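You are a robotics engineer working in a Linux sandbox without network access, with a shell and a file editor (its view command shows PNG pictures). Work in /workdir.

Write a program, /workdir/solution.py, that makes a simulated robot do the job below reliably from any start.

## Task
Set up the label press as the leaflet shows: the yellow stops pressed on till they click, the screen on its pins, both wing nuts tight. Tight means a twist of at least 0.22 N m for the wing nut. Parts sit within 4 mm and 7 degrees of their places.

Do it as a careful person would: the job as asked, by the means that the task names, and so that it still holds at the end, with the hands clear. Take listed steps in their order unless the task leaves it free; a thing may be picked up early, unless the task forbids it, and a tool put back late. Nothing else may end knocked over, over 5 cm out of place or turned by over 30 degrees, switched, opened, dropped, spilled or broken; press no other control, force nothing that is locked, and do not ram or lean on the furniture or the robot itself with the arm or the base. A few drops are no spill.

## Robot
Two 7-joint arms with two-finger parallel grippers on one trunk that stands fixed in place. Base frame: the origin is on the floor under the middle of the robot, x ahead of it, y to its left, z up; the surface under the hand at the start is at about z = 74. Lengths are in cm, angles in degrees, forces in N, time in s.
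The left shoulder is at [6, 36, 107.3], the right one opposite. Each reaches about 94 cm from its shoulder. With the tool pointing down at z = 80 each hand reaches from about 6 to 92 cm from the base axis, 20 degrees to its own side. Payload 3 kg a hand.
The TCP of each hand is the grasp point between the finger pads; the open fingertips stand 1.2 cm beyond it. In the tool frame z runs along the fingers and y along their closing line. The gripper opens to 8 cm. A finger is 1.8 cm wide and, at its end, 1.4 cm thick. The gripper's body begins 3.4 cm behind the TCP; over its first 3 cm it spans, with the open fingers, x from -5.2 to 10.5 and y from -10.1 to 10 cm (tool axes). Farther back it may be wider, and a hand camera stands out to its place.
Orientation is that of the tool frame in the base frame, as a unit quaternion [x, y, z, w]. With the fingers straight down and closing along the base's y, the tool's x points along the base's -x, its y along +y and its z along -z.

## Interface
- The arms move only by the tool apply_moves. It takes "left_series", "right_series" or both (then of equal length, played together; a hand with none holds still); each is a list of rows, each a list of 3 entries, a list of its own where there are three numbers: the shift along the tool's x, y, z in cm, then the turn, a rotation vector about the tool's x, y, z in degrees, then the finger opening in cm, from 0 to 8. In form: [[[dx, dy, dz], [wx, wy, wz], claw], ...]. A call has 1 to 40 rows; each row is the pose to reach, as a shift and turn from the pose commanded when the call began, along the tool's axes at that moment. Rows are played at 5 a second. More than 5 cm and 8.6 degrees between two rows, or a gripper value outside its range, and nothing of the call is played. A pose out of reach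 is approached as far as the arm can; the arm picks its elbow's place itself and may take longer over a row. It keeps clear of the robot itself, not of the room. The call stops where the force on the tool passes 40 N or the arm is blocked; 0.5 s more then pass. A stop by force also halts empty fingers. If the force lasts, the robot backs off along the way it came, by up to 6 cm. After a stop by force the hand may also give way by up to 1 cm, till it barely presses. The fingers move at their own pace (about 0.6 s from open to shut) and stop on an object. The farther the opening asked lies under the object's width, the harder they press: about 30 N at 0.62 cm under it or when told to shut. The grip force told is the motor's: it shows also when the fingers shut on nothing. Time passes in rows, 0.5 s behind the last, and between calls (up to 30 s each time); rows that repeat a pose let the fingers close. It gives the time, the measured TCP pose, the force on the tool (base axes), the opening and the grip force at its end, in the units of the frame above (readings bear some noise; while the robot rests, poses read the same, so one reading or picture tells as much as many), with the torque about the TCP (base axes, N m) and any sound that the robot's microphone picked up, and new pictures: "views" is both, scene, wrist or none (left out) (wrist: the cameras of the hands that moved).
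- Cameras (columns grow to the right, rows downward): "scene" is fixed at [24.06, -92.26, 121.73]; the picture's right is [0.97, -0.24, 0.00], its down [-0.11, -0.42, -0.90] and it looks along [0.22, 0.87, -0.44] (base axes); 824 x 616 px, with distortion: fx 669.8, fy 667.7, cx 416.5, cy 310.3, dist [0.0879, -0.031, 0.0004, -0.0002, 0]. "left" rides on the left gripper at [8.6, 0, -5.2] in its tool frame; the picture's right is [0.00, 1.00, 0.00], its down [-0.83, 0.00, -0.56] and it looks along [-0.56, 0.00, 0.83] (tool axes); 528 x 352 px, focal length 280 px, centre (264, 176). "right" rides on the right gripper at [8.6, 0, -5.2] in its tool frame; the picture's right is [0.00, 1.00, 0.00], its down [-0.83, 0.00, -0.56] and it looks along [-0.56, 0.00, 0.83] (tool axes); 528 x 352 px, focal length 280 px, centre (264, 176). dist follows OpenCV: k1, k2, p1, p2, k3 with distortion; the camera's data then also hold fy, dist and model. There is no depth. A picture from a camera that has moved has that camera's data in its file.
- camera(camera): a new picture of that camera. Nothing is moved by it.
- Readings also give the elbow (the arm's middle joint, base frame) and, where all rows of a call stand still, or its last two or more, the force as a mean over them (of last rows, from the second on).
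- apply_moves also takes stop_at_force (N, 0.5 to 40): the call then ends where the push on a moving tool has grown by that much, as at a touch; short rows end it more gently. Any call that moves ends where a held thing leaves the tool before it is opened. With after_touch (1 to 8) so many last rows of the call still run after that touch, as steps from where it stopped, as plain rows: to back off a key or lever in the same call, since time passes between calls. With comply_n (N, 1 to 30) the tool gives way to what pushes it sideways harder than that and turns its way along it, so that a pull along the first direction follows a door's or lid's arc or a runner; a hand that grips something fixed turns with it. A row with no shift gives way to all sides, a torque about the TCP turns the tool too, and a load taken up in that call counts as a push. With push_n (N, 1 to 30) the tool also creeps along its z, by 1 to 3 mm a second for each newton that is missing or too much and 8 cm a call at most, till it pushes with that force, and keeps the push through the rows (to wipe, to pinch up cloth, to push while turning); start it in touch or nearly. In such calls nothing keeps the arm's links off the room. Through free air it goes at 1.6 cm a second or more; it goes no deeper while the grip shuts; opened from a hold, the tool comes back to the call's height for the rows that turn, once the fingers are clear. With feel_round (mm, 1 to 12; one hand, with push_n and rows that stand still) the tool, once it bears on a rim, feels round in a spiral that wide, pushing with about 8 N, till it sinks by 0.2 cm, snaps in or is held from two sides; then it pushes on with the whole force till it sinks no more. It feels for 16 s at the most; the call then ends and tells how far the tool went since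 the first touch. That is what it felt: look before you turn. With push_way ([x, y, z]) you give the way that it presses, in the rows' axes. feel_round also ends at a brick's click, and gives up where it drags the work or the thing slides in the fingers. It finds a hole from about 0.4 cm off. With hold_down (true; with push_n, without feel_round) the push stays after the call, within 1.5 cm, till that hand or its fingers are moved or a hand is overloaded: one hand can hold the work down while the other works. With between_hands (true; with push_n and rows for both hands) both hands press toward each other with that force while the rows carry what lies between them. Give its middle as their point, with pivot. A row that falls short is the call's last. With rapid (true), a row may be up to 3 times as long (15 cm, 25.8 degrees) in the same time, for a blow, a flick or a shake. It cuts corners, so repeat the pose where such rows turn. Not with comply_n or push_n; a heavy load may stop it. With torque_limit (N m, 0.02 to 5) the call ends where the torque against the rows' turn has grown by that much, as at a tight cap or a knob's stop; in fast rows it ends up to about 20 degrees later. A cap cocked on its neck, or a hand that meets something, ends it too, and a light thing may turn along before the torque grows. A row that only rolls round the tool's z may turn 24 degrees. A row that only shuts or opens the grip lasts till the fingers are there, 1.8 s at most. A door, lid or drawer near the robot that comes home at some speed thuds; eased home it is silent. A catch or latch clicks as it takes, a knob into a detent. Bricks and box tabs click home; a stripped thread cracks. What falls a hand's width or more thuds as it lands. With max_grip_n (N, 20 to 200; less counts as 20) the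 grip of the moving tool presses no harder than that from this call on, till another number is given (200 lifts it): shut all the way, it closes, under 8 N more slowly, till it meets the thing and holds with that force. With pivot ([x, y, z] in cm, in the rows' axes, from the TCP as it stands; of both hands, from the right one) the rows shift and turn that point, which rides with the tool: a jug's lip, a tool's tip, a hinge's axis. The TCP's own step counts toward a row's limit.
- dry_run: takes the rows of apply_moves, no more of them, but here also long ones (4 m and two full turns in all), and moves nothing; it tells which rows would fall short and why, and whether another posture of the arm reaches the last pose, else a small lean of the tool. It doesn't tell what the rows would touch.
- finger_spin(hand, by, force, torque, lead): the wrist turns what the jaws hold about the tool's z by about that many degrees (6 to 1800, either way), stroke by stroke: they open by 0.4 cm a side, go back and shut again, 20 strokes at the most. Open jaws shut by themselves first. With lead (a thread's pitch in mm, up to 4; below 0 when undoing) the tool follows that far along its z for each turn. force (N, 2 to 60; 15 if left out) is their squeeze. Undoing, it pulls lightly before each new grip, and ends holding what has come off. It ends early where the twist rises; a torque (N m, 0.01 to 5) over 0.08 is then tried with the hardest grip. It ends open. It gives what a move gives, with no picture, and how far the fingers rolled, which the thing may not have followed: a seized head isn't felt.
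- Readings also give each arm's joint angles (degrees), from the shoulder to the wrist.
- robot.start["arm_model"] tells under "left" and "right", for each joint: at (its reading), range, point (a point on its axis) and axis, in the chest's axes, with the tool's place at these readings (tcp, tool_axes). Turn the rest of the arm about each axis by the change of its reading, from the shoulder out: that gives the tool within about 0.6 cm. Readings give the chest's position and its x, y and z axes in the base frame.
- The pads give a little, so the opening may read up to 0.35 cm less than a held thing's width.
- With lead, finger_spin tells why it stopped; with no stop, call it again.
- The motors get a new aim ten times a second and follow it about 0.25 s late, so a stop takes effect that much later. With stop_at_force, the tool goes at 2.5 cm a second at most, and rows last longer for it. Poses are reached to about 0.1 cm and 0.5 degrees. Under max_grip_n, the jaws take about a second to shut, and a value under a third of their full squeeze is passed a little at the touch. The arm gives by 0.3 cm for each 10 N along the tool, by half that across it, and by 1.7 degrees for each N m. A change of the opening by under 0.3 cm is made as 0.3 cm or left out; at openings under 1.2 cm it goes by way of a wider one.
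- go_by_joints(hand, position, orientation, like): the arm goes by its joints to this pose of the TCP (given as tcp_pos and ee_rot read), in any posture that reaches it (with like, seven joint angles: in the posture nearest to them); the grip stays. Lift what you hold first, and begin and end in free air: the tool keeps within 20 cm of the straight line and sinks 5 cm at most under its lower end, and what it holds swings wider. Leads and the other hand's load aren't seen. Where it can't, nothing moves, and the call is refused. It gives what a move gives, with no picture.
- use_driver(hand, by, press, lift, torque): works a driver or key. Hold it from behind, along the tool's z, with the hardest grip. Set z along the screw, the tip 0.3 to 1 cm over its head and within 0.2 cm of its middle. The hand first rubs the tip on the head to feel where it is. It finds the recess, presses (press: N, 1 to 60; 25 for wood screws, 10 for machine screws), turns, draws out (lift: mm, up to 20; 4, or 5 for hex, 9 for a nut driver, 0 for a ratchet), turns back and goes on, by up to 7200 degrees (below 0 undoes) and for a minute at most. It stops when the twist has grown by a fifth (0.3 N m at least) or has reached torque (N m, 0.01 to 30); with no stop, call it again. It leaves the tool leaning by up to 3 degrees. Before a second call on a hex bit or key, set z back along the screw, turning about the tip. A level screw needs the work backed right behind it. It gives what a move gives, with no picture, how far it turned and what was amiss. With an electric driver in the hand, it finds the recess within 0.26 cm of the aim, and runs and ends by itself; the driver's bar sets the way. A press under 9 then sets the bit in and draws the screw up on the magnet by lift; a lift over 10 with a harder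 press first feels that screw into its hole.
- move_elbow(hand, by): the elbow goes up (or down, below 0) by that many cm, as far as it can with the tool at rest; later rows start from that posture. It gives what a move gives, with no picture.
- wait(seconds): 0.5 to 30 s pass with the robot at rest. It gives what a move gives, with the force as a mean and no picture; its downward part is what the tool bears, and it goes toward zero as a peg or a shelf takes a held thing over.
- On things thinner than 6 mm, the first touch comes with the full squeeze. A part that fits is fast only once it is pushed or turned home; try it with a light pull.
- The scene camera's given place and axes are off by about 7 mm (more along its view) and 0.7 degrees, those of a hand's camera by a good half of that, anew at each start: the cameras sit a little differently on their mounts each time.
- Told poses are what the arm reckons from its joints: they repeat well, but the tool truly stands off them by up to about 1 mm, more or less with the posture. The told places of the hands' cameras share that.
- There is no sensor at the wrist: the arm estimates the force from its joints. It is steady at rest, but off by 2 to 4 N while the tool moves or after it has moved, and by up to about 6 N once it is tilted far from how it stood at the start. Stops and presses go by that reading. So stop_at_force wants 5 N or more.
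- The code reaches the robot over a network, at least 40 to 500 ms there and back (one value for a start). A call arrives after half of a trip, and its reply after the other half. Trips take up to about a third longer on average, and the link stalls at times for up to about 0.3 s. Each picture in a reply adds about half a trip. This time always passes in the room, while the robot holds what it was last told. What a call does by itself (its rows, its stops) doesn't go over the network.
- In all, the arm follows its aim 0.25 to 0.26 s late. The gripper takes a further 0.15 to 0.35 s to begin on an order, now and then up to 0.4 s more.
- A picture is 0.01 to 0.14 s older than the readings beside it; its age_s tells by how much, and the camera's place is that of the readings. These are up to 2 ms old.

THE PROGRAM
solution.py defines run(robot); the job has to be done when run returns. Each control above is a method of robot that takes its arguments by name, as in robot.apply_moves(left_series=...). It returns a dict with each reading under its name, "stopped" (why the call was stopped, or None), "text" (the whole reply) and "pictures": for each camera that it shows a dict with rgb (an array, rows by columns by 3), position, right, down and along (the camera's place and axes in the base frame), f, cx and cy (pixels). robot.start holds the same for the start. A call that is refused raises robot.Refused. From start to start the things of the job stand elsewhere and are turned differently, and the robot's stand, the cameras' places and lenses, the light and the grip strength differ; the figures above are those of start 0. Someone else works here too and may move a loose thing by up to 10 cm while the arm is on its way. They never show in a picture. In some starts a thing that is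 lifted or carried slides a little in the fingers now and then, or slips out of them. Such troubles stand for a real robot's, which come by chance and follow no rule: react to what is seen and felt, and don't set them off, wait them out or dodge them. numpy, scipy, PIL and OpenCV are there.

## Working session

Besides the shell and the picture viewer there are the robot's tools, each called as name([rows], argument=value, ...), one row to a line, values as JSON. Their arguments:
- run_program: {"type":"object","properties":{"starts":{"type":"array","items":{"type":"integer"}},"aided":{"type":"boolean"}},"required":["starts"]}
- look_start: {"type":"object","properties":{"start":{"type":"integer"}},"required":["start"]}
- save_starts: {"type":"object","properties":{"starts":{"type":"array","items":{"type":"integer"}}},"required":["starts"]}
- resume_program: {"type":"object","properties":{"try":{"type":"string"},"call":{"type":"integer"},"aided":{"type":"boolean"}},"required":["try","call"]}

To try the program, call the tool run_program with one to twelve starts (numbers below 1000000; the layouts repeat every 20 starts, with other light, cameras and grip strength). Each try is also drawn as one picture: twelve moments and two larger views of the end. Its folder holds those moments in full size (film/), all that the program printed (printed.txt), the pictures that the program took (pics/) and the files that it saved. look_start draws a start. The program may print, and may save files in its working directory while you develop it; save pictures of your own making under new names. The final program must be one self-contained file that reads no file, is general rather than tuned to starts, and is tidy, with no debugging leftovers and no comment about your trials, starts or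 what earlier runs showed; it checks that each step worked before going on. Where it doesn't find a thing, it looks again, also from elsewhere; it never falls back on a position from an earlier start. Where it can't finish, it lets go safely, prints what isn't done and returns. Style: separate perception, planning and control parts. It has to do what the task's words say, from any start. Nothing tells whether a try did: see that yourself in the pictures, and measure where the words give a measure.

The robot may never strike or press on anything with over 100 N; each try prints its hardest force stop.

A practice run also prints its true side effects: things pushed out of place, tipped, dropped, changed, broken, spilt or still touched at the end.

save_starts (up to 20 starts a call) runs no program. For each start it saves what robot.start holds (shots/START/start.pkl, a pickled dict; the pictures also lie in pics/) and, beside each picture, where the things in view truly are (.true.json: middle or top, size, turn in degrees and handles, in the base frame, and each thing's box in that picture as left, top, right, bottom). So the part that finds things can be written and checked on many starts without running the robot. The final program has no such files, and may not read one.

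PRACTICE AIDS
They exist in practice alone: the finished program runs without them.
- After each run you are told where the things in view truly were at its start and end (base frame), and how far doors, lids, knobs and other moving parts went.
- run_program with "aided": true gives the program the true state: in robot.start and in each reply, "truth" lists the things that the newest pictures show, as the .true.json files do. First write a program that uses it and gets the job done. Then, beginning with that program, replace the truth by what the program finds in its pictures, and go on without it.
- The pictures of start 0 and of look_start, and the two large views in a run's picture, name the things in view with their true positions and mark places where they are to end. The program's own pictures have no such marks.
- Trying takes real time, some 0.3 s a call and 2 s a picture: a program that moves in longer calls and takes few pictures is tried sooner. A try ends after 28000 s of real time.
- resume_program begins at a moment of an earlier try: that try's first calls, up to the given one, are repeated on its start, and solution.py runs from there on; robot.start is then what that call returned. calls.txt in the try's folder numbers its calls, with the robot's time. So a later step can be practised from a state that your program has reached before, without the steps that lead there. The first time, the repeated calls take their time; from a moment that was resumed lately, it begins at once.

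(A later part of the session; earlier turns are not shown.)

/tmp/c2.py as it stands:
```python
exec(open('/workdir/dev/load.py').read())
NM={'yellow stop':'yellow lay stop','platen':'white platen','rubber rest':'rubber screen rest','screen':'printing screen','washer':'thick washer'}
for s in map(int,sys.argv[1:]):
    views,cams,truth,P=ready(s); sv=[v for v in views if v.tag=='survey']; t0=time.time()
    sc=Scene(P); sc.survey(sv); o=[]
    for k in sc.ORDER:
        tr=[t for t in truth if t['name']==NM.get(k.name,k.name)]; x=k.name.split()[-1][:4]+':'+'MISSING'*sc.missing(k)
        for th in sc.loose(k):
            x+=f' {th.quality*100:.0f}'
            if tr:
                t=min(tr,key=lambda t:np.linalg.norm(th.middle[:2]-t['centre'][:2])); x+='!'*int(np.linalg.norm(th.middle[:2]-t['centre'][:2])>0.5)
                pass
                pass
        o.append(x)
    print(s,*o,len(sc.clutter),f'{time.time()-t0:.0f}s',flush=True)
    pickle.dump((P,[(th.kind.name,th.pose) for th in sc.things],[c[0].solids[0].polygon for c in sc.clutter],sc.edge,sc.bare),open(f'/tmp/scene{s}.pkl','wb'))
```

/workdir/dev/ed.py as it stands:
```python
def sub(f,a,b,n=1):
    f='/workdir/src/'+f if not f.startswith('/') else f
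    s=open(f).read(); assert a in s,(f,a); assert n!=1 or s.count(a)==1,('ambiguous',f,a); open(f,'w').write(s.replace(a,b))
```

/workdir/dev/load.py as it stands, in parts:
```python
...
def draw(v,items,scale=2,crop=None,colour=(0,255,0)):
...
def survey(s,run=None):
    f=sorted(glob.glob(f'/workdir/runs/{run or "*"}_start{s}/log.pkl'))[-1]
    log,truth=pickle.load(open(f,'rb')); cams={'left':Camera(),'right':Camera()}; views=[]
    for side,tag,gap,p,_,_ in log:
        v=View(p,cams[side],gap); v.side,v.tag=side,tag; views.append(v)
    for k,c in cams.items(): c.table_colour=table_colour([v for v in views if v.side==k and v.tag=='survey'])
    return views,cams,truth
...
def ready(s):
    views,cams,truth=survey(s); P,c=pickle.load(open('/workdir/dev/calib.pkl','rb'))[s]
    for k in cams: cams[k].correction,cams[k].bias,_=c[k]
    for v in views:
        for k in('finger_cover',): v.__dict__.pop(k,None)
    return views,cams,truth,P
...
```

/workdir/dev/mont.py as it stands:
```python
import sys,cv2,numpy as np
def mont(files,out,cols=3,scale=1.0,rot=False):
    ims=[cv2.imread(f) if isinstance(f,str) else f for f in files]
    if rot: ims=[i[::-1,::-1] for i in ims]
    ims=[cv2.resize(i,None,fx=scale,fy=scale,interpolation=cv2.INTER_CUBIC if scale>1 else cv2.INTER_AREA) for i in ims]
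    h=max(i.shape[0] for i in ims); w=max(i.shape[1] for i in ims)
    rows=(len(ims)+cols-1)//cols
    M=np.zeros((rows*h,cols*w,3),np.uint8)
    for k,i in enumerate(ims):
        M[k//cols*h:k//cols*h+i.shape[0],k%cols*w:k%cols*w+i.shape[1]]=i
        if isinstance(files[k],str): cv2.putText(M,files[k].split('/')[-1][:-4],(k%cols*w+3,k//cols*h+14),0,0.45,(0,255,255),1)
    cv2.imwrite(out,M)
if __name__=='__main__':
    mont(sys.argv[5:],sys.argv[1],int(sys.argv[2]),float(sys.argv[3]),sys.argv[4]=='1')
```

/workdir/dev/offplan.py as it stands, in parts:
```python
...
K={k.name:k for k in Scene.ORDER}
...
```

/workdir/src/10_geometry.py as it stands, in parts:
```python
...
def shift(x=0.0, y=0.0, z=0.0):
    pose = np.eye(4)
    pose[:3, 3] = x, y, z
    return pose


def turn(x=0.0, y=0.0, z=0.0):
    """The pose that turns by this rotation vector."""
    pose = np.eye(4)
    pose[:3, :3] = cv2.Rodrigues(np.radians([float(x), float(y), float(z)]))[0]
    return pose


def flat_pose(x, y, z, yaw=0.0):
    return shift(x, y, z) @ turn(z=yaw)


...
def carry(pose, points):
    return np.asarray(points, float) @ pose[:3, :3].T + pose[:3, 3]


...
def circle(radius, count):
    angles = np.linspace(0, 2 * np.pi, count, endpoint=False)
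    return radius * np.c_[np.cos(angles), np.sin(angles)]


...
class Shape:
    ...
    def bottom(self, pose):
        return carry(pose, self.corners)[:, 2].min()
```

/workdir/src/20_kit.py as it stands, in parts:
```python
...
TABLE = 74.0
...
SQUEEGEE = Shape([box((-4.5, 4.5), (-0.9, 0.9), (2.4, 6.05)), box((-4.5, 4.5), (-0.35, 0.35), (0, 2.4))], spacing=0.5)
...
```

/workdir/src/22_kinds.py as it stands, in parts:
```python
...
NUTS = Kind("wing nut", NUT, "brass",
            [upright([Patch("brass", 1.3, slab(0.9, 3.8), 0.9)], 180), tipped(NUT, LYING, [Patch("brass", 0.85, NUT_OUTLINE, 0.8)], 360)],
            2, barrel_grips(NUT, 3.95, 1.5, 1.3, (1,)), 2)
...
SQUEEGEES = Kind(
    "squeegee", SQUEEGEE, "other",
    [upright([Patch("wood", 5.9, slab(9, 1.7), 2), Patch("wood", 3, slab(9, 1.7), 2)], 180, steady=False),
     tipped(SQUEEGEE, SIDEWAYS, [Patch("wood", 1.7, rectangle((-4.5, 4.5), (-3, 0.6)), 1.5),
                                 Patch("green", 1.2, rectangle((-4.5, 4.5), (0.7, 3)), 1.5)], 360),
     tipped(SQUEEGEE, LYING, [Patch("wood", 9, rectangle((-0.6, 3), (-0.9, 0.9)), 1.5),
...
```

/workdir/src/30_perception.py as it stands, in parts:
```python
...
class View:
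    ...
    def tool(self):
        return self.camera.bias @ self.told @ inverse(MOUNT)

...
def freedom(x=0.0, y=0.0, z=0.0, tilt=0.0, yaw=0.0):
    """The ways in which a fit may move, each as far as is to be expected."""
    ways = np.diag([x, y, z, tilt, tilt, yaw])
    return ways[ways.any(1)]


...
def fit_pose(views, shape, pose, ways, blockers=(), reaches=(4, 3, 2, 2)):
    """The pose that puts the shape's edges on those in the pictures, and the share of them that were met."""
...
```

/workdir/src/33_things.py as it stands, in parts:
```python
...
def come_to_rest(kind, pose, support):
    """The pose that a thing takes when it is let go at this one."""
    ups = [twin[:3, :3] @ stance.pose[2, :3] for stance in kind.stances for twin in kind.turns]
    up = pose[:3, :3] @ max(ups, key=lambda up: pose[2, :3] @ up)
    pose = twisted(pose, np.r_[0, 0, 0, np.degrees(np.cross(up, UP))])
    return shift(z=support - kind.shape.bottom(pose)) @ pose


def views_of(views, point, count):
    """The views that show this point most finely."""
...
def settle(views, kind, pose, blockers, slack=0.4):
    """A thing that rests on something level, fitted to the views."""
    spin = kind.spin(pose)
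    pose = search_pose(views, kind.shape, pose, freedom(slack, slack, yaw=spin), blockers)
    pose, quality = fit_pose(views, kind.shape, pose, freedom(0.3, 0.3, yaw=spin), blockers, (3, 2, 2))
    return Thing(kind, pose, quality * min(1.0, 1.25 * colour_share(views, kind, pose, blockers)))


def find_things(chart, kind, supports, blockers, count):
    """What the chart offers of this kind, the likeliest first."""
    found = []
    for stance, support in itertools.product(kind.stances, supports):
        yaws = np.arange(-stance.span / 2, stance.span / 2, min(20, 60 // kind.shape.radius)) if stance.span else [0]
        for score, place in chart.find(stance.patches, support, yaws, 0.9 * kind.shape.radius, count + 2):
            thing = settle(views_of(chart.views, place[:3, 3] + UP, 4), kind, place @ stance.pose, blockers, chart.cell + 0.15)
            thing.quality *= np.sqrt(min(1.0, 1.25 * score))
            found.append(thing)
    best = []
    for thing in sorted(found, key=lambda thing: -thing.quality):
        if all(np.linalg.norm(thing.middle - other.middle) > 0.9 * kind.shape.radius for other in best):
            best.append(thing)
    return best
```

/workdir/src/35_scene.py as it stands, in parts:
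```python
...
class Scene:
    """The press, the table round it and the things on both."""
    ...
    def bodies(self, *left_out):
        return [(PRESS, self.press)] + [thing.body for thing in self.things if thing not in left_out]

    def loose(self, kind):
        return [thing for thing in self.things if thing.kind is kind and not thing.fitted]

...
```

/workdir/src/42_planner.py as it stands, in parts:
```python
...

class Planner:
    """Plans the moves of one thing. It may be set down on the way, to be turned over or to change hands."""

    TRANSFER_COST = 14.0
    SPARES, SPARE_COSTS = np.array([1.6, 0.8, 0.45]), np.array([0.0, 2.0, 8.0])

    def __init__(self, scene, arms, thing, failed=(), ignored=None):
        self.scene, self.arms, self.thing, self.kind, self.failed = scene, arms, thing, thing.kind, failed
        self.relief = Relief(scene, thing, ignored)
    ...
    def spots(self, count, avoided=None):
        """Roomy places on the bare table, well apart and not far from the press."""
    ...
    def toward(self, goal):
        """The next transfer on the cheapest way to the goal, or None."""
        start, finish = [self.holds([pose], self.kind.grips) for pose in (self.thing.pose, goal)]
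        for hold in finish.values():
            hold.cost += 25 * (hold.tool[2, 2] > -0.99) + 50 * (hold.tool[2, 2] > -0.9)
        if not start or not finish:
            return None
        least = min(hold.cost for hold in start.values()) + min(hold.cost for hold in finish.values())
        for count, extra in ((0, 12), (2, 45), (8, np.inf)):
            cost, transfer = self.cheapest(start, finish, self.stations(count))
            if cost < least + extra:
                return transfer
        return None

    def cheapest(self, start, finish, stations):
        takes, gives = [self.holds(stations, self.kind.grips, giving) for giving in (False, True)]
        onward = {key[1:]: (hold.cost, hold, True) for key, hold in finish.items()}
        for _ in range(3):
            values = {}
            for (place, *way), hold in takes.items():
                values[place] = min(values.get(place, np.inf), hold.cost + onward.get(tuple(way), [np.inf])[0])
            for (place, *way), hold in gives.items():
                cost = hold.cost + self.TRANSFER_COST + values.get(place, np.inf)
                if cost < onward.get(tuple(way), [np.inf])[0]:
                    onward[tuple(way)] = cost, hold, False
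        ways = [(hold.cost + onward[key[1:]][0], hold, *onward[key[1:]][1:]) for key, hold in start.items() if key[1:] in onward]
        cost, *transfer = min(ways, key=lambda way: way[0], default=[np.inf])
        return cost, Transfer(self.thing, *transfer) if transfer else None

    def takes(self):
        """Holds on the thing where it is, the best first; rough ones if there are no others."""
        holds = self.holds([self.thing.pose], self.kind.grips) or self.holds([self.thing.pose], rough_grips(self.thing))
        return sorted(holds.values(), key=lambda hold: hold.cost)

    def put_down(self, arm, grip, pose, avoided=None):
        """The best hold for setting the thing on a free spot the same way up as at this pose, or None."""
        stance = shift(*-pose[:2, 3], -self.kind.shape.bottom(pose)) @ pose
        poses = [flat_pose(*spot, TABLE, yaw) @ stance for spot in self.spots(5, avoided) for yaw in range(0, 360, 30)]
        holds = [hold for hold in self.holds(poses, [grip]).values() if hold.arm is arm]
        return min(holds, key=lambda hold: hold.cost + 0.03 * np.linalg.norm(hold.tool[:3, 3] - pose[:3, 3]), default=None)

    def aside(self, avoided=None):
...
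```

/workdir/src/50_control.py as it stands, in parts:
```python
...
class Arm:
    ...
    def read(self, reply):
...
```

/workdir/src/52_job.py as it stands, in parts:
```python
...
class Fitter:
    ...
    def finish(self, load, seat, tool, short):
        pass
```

View /tmp/a.png

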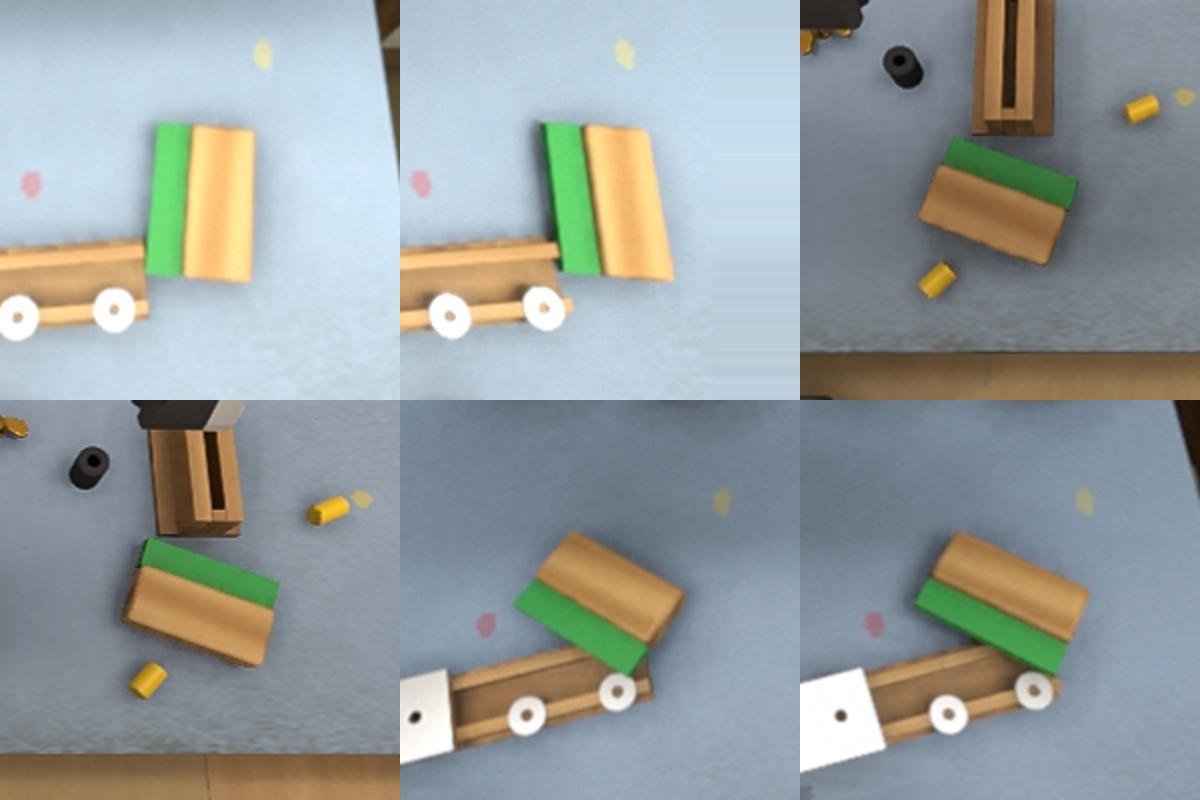

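```bash
cd /workdir && cat > /tmp/e.py <<'EOF'
exec(open('/workdir/dev/ed.py').read())
sub('42_planner.py','''        """The best hold for setting the thing on a free spot the same way up as at this pose, or None."""
        stance = shift(*-pose[:2, 3], -self.kind.shape.bottom(pose)) @ pose
        poses = [flat_pose(*spot, TABLE, yaw) @ stance for spot in self.spots(5, avoided) for yaw in range(0, 360, 30)]
        holds = [hold for hold in self.holds(poses, [grip]).values() if hold.arm is arm]
        return min(holds, key=lambda hold: hold.cost + 0.03 * np.linalg.norm(hold.tool[:3, 3] - pose[:3, 3]), default=None)
''','''        """The best hold for setting the thing on a free spot, the same way up as at this pose and easy to take again; or None."""
        stance = come_to_rest(self.kind, shift(*-pose[:2, 3]) @ pose, 0.0)
        poses = [flat_pose(*spot, TABLE, yaw) @ stance for spot in self.spots(5, avoided) for yaw in range(0, 360, 30)]
        onward = least_costs(self.holds(poses, self.kind.grips))
        ways = [(hold.cost + onward.get(place, 100) + 0.03 * np.linalg.norm(hold.tool[:3, 3] - pose[:3, 3]), hold)
                for (place, *_), hold in self.holds(poses, [grip]).items() if hold.arm is arm]
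        return min(ways, key=lambda way: way[0], default=(np.inf, None))[1]
''')
sub('42_planner.py','''            values = {}
            for (place, *way), hold in takes.items():
                values[place] = min(values.get(place, np.inf), hold.cost + onward.get(tuple(way), [np.inf])[0])
''','''            values = least_costs(takes, lambda way: onward.get(way, [np.inf])[0])
''')
sub('42_planner.py','''class Planner:''','''def least_costs(holds, further=lambda way: 0.0):
    """For each place, the cost of its best hold and of all that follows on that."""
    costs = {}
    for (place, *way), hold in holds.items():
        costs[place] = min(costs.get(place, np.inf), hold.cost + further(tuple(way)))
    return costs


class Planner:''')
sub('42_planner.py','''        for hold in finish.values():
            hold.cost += 25 * (hold.tool[2, 2] > -0.99) + 50 * (hold.tool[2, 2] > -0.9)
''','''        for hold in finish.values():
            if hold.tool[2, 2] > -0.99:
                hold.cost += np.inf if self.kind is NUTS else 25 + 50 * (hold.tool[2, 2] > -0.9)
''')
sub('33_things.py','''def find_things(''','''def settle_askew(views, thing, blockers):
    """The thing as it leans on something, if the views show that much better than its lying flat."""
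    shape, options = thing.kind.shape, []
    for lean in circle(12.0, 8):
        pose = shift(*thing.middle) @ turn(*lean) @ shift(*-thing.middle) @ thing.pose
        pose = settle(views, thing.kind, shift(z=shape.bottom(thing.pose) - shape.bottom(pose)) @ pose, blockers, 1.0).pose
        pose = fit_pose(views, shape, pose, freedom(0.4, 0.4, 0.4, 5, 5), blockers, (7, 5, 4, 3, 2, 2))[0]
        options.append(settle(views, thing.kind, pose, blockers))
    best = max(options, key=lambda option: option.quality)
    rests = abs(shape.bottom(best.pose) - shape.bottom(thing.pose)) < 0.4
    return best if rests and best.quality > max(0.5, thing.quality + 0.15) else thing


def find_things(''')
sub('33_things.py','''            best.append(thing)
    return best''','''            best.append(thing)
    return [settle_askew(views_of(chart.views, thing.middle, 4), thing, blockers) if kind.grips and thing.quality < 0.5 else thing
            for thing in best[:count]] + best[count:]''')
EOF
python3 /tmp/e.py; export OMP_NUM_THREADS=1 OPENBLAS_NUM_THREADS=1; (python3 /tmp/c2.py 0 2 4 6 8 10 12 14 16 18 > /tmp/o1.txt & python3 /tmp/c2.py 1 3 5 7 9 11 13 15 17 19 > /tmp/o2.txt; wait); cat /tmp/o1.txt /tmp/o2.txt; python3 dev/offplan.py 5 15
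```

```text
0 leaf: 78 scre: 86 bar: 93 tray: 69 wash: 96 92 bloc: 91 plat: 88 pot: 75 sque: 77 coun: 91 84 rest: 82 82 stop: 84 83 81 nut: 73 71 1 6s
2 leaf: 66 scre: 81 bar: 84 tray: 66 wash: 91 91 bloc: 90 plat: 86 pot: 65 sque: 73 coun: 92 83 rest: 77 76 stop: 76 71 69 nut: 54 74 2 6s
4 leaf: 72 scre: 78 bar: 71 tray: 68 wash: 70 70 bloc: 86 plat: 83 pot: 61 sque: 64 coun: 89 78 rest: 67 59 stop: 75 73 59 nut: 50 48 2 8s
6 leaf: 87 scre: 87 bar: 77 tray: 79 wash: 97 95 bloc: 93 plat: 99 pot: 67 sque: 82 coun: 92 90 rest: 80 75 stop: 73 73 63 nut: 62 53 1 5s
8 leaf: 89 scre: 85 bar: 84 tray: 65 wash: 90 87 bloc: 89 plat: 96 pot: 77 sque: 67 coun: 99 89 rest: 84 79 stop: 79 75 63 nut: 80 74 2 6s
10 leaf: 82 scre: 90 bar: 87 tray: 67 wash: 94 92 bloc: 92 plat: 98 pot: 70 sque: 66 coun: 91 87 rest: 81 80 stop: 76 73 71 nut: 69 49 2 8s
12 leaf: 92 scre: 90 bar: 75 tray: 72 wash: 77 73 bloc: 86 plat: 90 pot: 72 sque: 69 coun: 92 86 rest: 71 70 stop: 76 66 64 nut: 50 60 0 9s
14 leaf: 76 scre: 89 bar: 95 tray: 75 wash: 96 96 bloc: 92 plat: 90 pot: 73 sque: 76 coun: 95 91 rest: 82 67 stop: 85 81 79 nut: 67 57 2 5s
16 leaf: 94 scre: 85 bar: 89 tray: 71 wash: 95 95 bloc: 93 plat: 86 pot: 72 sque: 71 coun: 94 93 rest: 78 76 stop: 84 77 77 nut: 71 70 2 6s
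18 leaf: 83 scre: 77 bar: 79 tray: 60 wash: 82 79 bloc: 86 plat: 87 pot: 73 sque: 62 coun: 95 92 rest: 76 74 stop: 72 71 69 nut: 65 51 2 5s
1 leaf: 62 scre: 70 bar: 71 tray: 61 wash: 95 94 bloc: 89 plat: 96 pot: 64 sque: 73 coun: 79 78 rest: 80 69 stop: 75 69 62 nut: 64 41 2 8s
3 leaf: 82 scre: 89 bar: 77 tray: 59 wash: 83 82 bloc: 86 plat: 97 pot: 68 sque: 71 coun: 91 83 rest: 79 74 stop: 59 58 57 nut: 60 73 2 7s
5 leaf: 81 scre: 86 bar: 83 tray: 62 wash: 93 89 bloc: 86 plat: 97 pot: 74 sque: 69 coun: 89 86 rest: 82 72 stop: 81 78 70 nut: 58 47 2 8s
7 leaf: 77 scre: 79 bar: 86 tray: 62 wash: 94 92 bloc: 87 plat: 84 pot: 63 sque: 73 coun: 79 79 rest: 74 66 stop: 83 67 56 nut: 59 51 2 5s
9 leaf: 93 scre: 84 bar: 89 tray: 83 wash: 93 81 bloc: 94 plat: 92 pot: 70 sque: 82 coun: 99 90 rest: 81 74 stop: 84 80 63 nut: 66 62 1 6s
11 leaf: 84 scre: 82 bar: 83 tray: 69 wash: 89 88 bloc: 85 plat: 89 pot: 69 sque: 69 coun: 87 79 rest: 78 71 stop: 75 69 64 nut: 58 45 2 7s
13 leaf: 82 scre: 86 bar: 83 tray: 68 wash: 98 95 bloc: 92 plat: 88 pot: 74 sque: 70 coun: 90 87 rest: 81 73 stop: 91 77 72 nut: 74 68 2 6s
15 leaf: 80 scre: 75 bar: 80 tray: 55 wash: 88 87 bloc: 87 plat: 84 pot: 69 sque: 50 coun: 84 73 rest: 73 65 stop: 74 66 62 nut: 58 41 2 9s
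17 leaf: 69 scre: 82 bar: 97 tray: 80 wash: 97 96 bloc: 85 plat: 95 pot: 71 sque: 79 coun: 97 95 rest: 82 81 stop: 92 89 87 nut: 75 68 2 6s
19 leaf: 65 scre: 90 bar: 74 tray: 80 wash: 96 92 bloc: 92 plat: 93 pot: 68 sque: 66 coun: 94 88 rest: 87 77 stop: 78 72 69 nut: 73 53 2 5s
5 sto:L12L/L sto:LR/L sto:LL\L pla:L res:L res:R scr:L bar:R was:R was:R nut:LR/L nut:~L/10>7L/7L cou:L cou:R pot:R\8>8R squ:R 23s
15 sto:L18L\L sto:LR\L sto:LL/R pla:L res:L res:L scr:L bar:R was:R was:R nut:R/R nut:~RLR/R cou:R cou:L pot:R squ:NONE[ 20. -47.] 28s
```

```bash
cd /workdir && cat > /tmp/e.py <<'EOF'
exec(open('/workdir/dev/ed.py').read())
sub('33_things.py','''    return [settle_askew(views_of(chart.views, thing.middle, 4), thing, blockers) if kind.grips and thing.quality < 0.5 else thing
''','''    doubtful = 0.0 if not kind.grips else 0.65 if kind.shape.radius > 4 else 0.3
    return [settle_askew(views_of(chart.views, thing.middle, 4), thing, blockers) if thing.quality < doubtful else thing
''')
EOF
python3 /tmp/e.py; export OMP_NUM_THREADS=1 OPENBLAS_NUM_THREADS=1; (python3 /tmp/c2.py 0 2 4 6 8 10 12 14 16 18 > /tmp/o1.txt & python3 /tmp/c2.py 1 3 5 7 9 11 13 15 17 19 > /tmp/o2.txt; wait); cat > /tmp/d2.py <<'EOF'
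exec(open('/workdir/dev/offplan.py').read().split("if __name__")[0])
for s in range(20):
    P,th,*_=pickle.load(open(f'/tmp/scene{s}.pkl','rb'))
    for n,T in th:
        if np.abs(T[2,:3]).max()<0.9999: print(s,n,T[2,:3],carry(T,K[n].shape.middle))
EOF
python3 /tmp/d2.py; grep "^15" /tmp/o2.txt; python3 dev/offplan.py 15
```

```text
15 leaf: 80 scre: 75 bar: 80 tray: 55 wash: 88 87 bloc: 87 plat: 84 pot: 69 sque: 50 coun: 84 73 rest: 73 65 stop: 74 66 62 nut: 58 41 2 7s
15 sto:L18L\L sto:LR\L sto:LL/R pla:L res:L res:L scr:L bar:R was:R was:R nut:R/R nut:~RLR/R cou:R cou:L pot:R squ:NONE[ 20. -47.] 28s
```

```bash
cd /workdir && cat > /tmp/d3.py <<'EOF'
exec(open('/workdir/dev/load.py').read())
views,cams,truth,P=ready(15); sv=[v for v in views if v.tag=='survey']
sc=Scene(P); sc.survey(sv); th=sc.loose(SQUEEGEES)[0]; vs=views_of(sv,th.middle,4); bl=sc.bodies(th); shape=SQUEEGEE; opts=[]
print(th.middle,th.quality,len(vs))
for lean in circle(12.0, 8):
    pose = shift(*th.middle) @ turn(*lean) @ shift(*-th.middle) @ th.pose
    pose = settle(vs, th.kind, shift(z=shape.bottom(th.pose) - shape.bottom(pose)) @ pose, bl, 1.0).pose
    pose = fit_pose(vs, shape, pose, freedom(0.4, 0.4, 0.4, 5, 5), bl, (7, 5, 4, 3, 2, 2))[0]
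    o=settle(vs, th.kind, pose, bl); opts.append(o); print(lean,o.middle,o.pose[2,:3],round(o.quality,2),round(shape.bottom(o.pose),2))
b=max(opts,key=lambda o:o.quality)
mont([draw(v,[(shape,p)],3,420) for p in (th.pose,b.pose) for v in vs],'/tmp/a.png',4)
EOF
python3 /tmp/d3.py
```

```text
[ 66.733 -44.983  74.9  ] 0.4986153 4
[12.  0.] [ 66.473 -44.657  76.026] [ 0.027  0.997 -0.066] 0.5 74.81
[8.485 8.485] [ 66.709 -44.917  75.568] [-0.105  0.985 -0.14 ] 0.64 73.79
[ 0. 12.] [ 66.685 -44.938  75.59 ] [-0.127  0.983 -0.135] 0.63 73.72
[-8.485  8.485] [ 66.586 -44.832  75.634] [-0.184  0.983  0.019] 0.55 73.91
[-12.   0.] [ 66.588 -44.842  75.639] [-0.183  0.983  0.035] 0.56 73.91
[-8.485 -8.485] [ 66.759 -44.81   75.6  ] [-0.082  0.943  0.323] 0.53 73.92
[ -0. -12.] [ 66.782 -44.83   75.786] [0.057 0.968 0.244] 0.56 74.45
[ 8.485 -8.485] [ 66.736 -44.924  75.304] [-0.102  0.995 -0.003] 0.57 73.94
```

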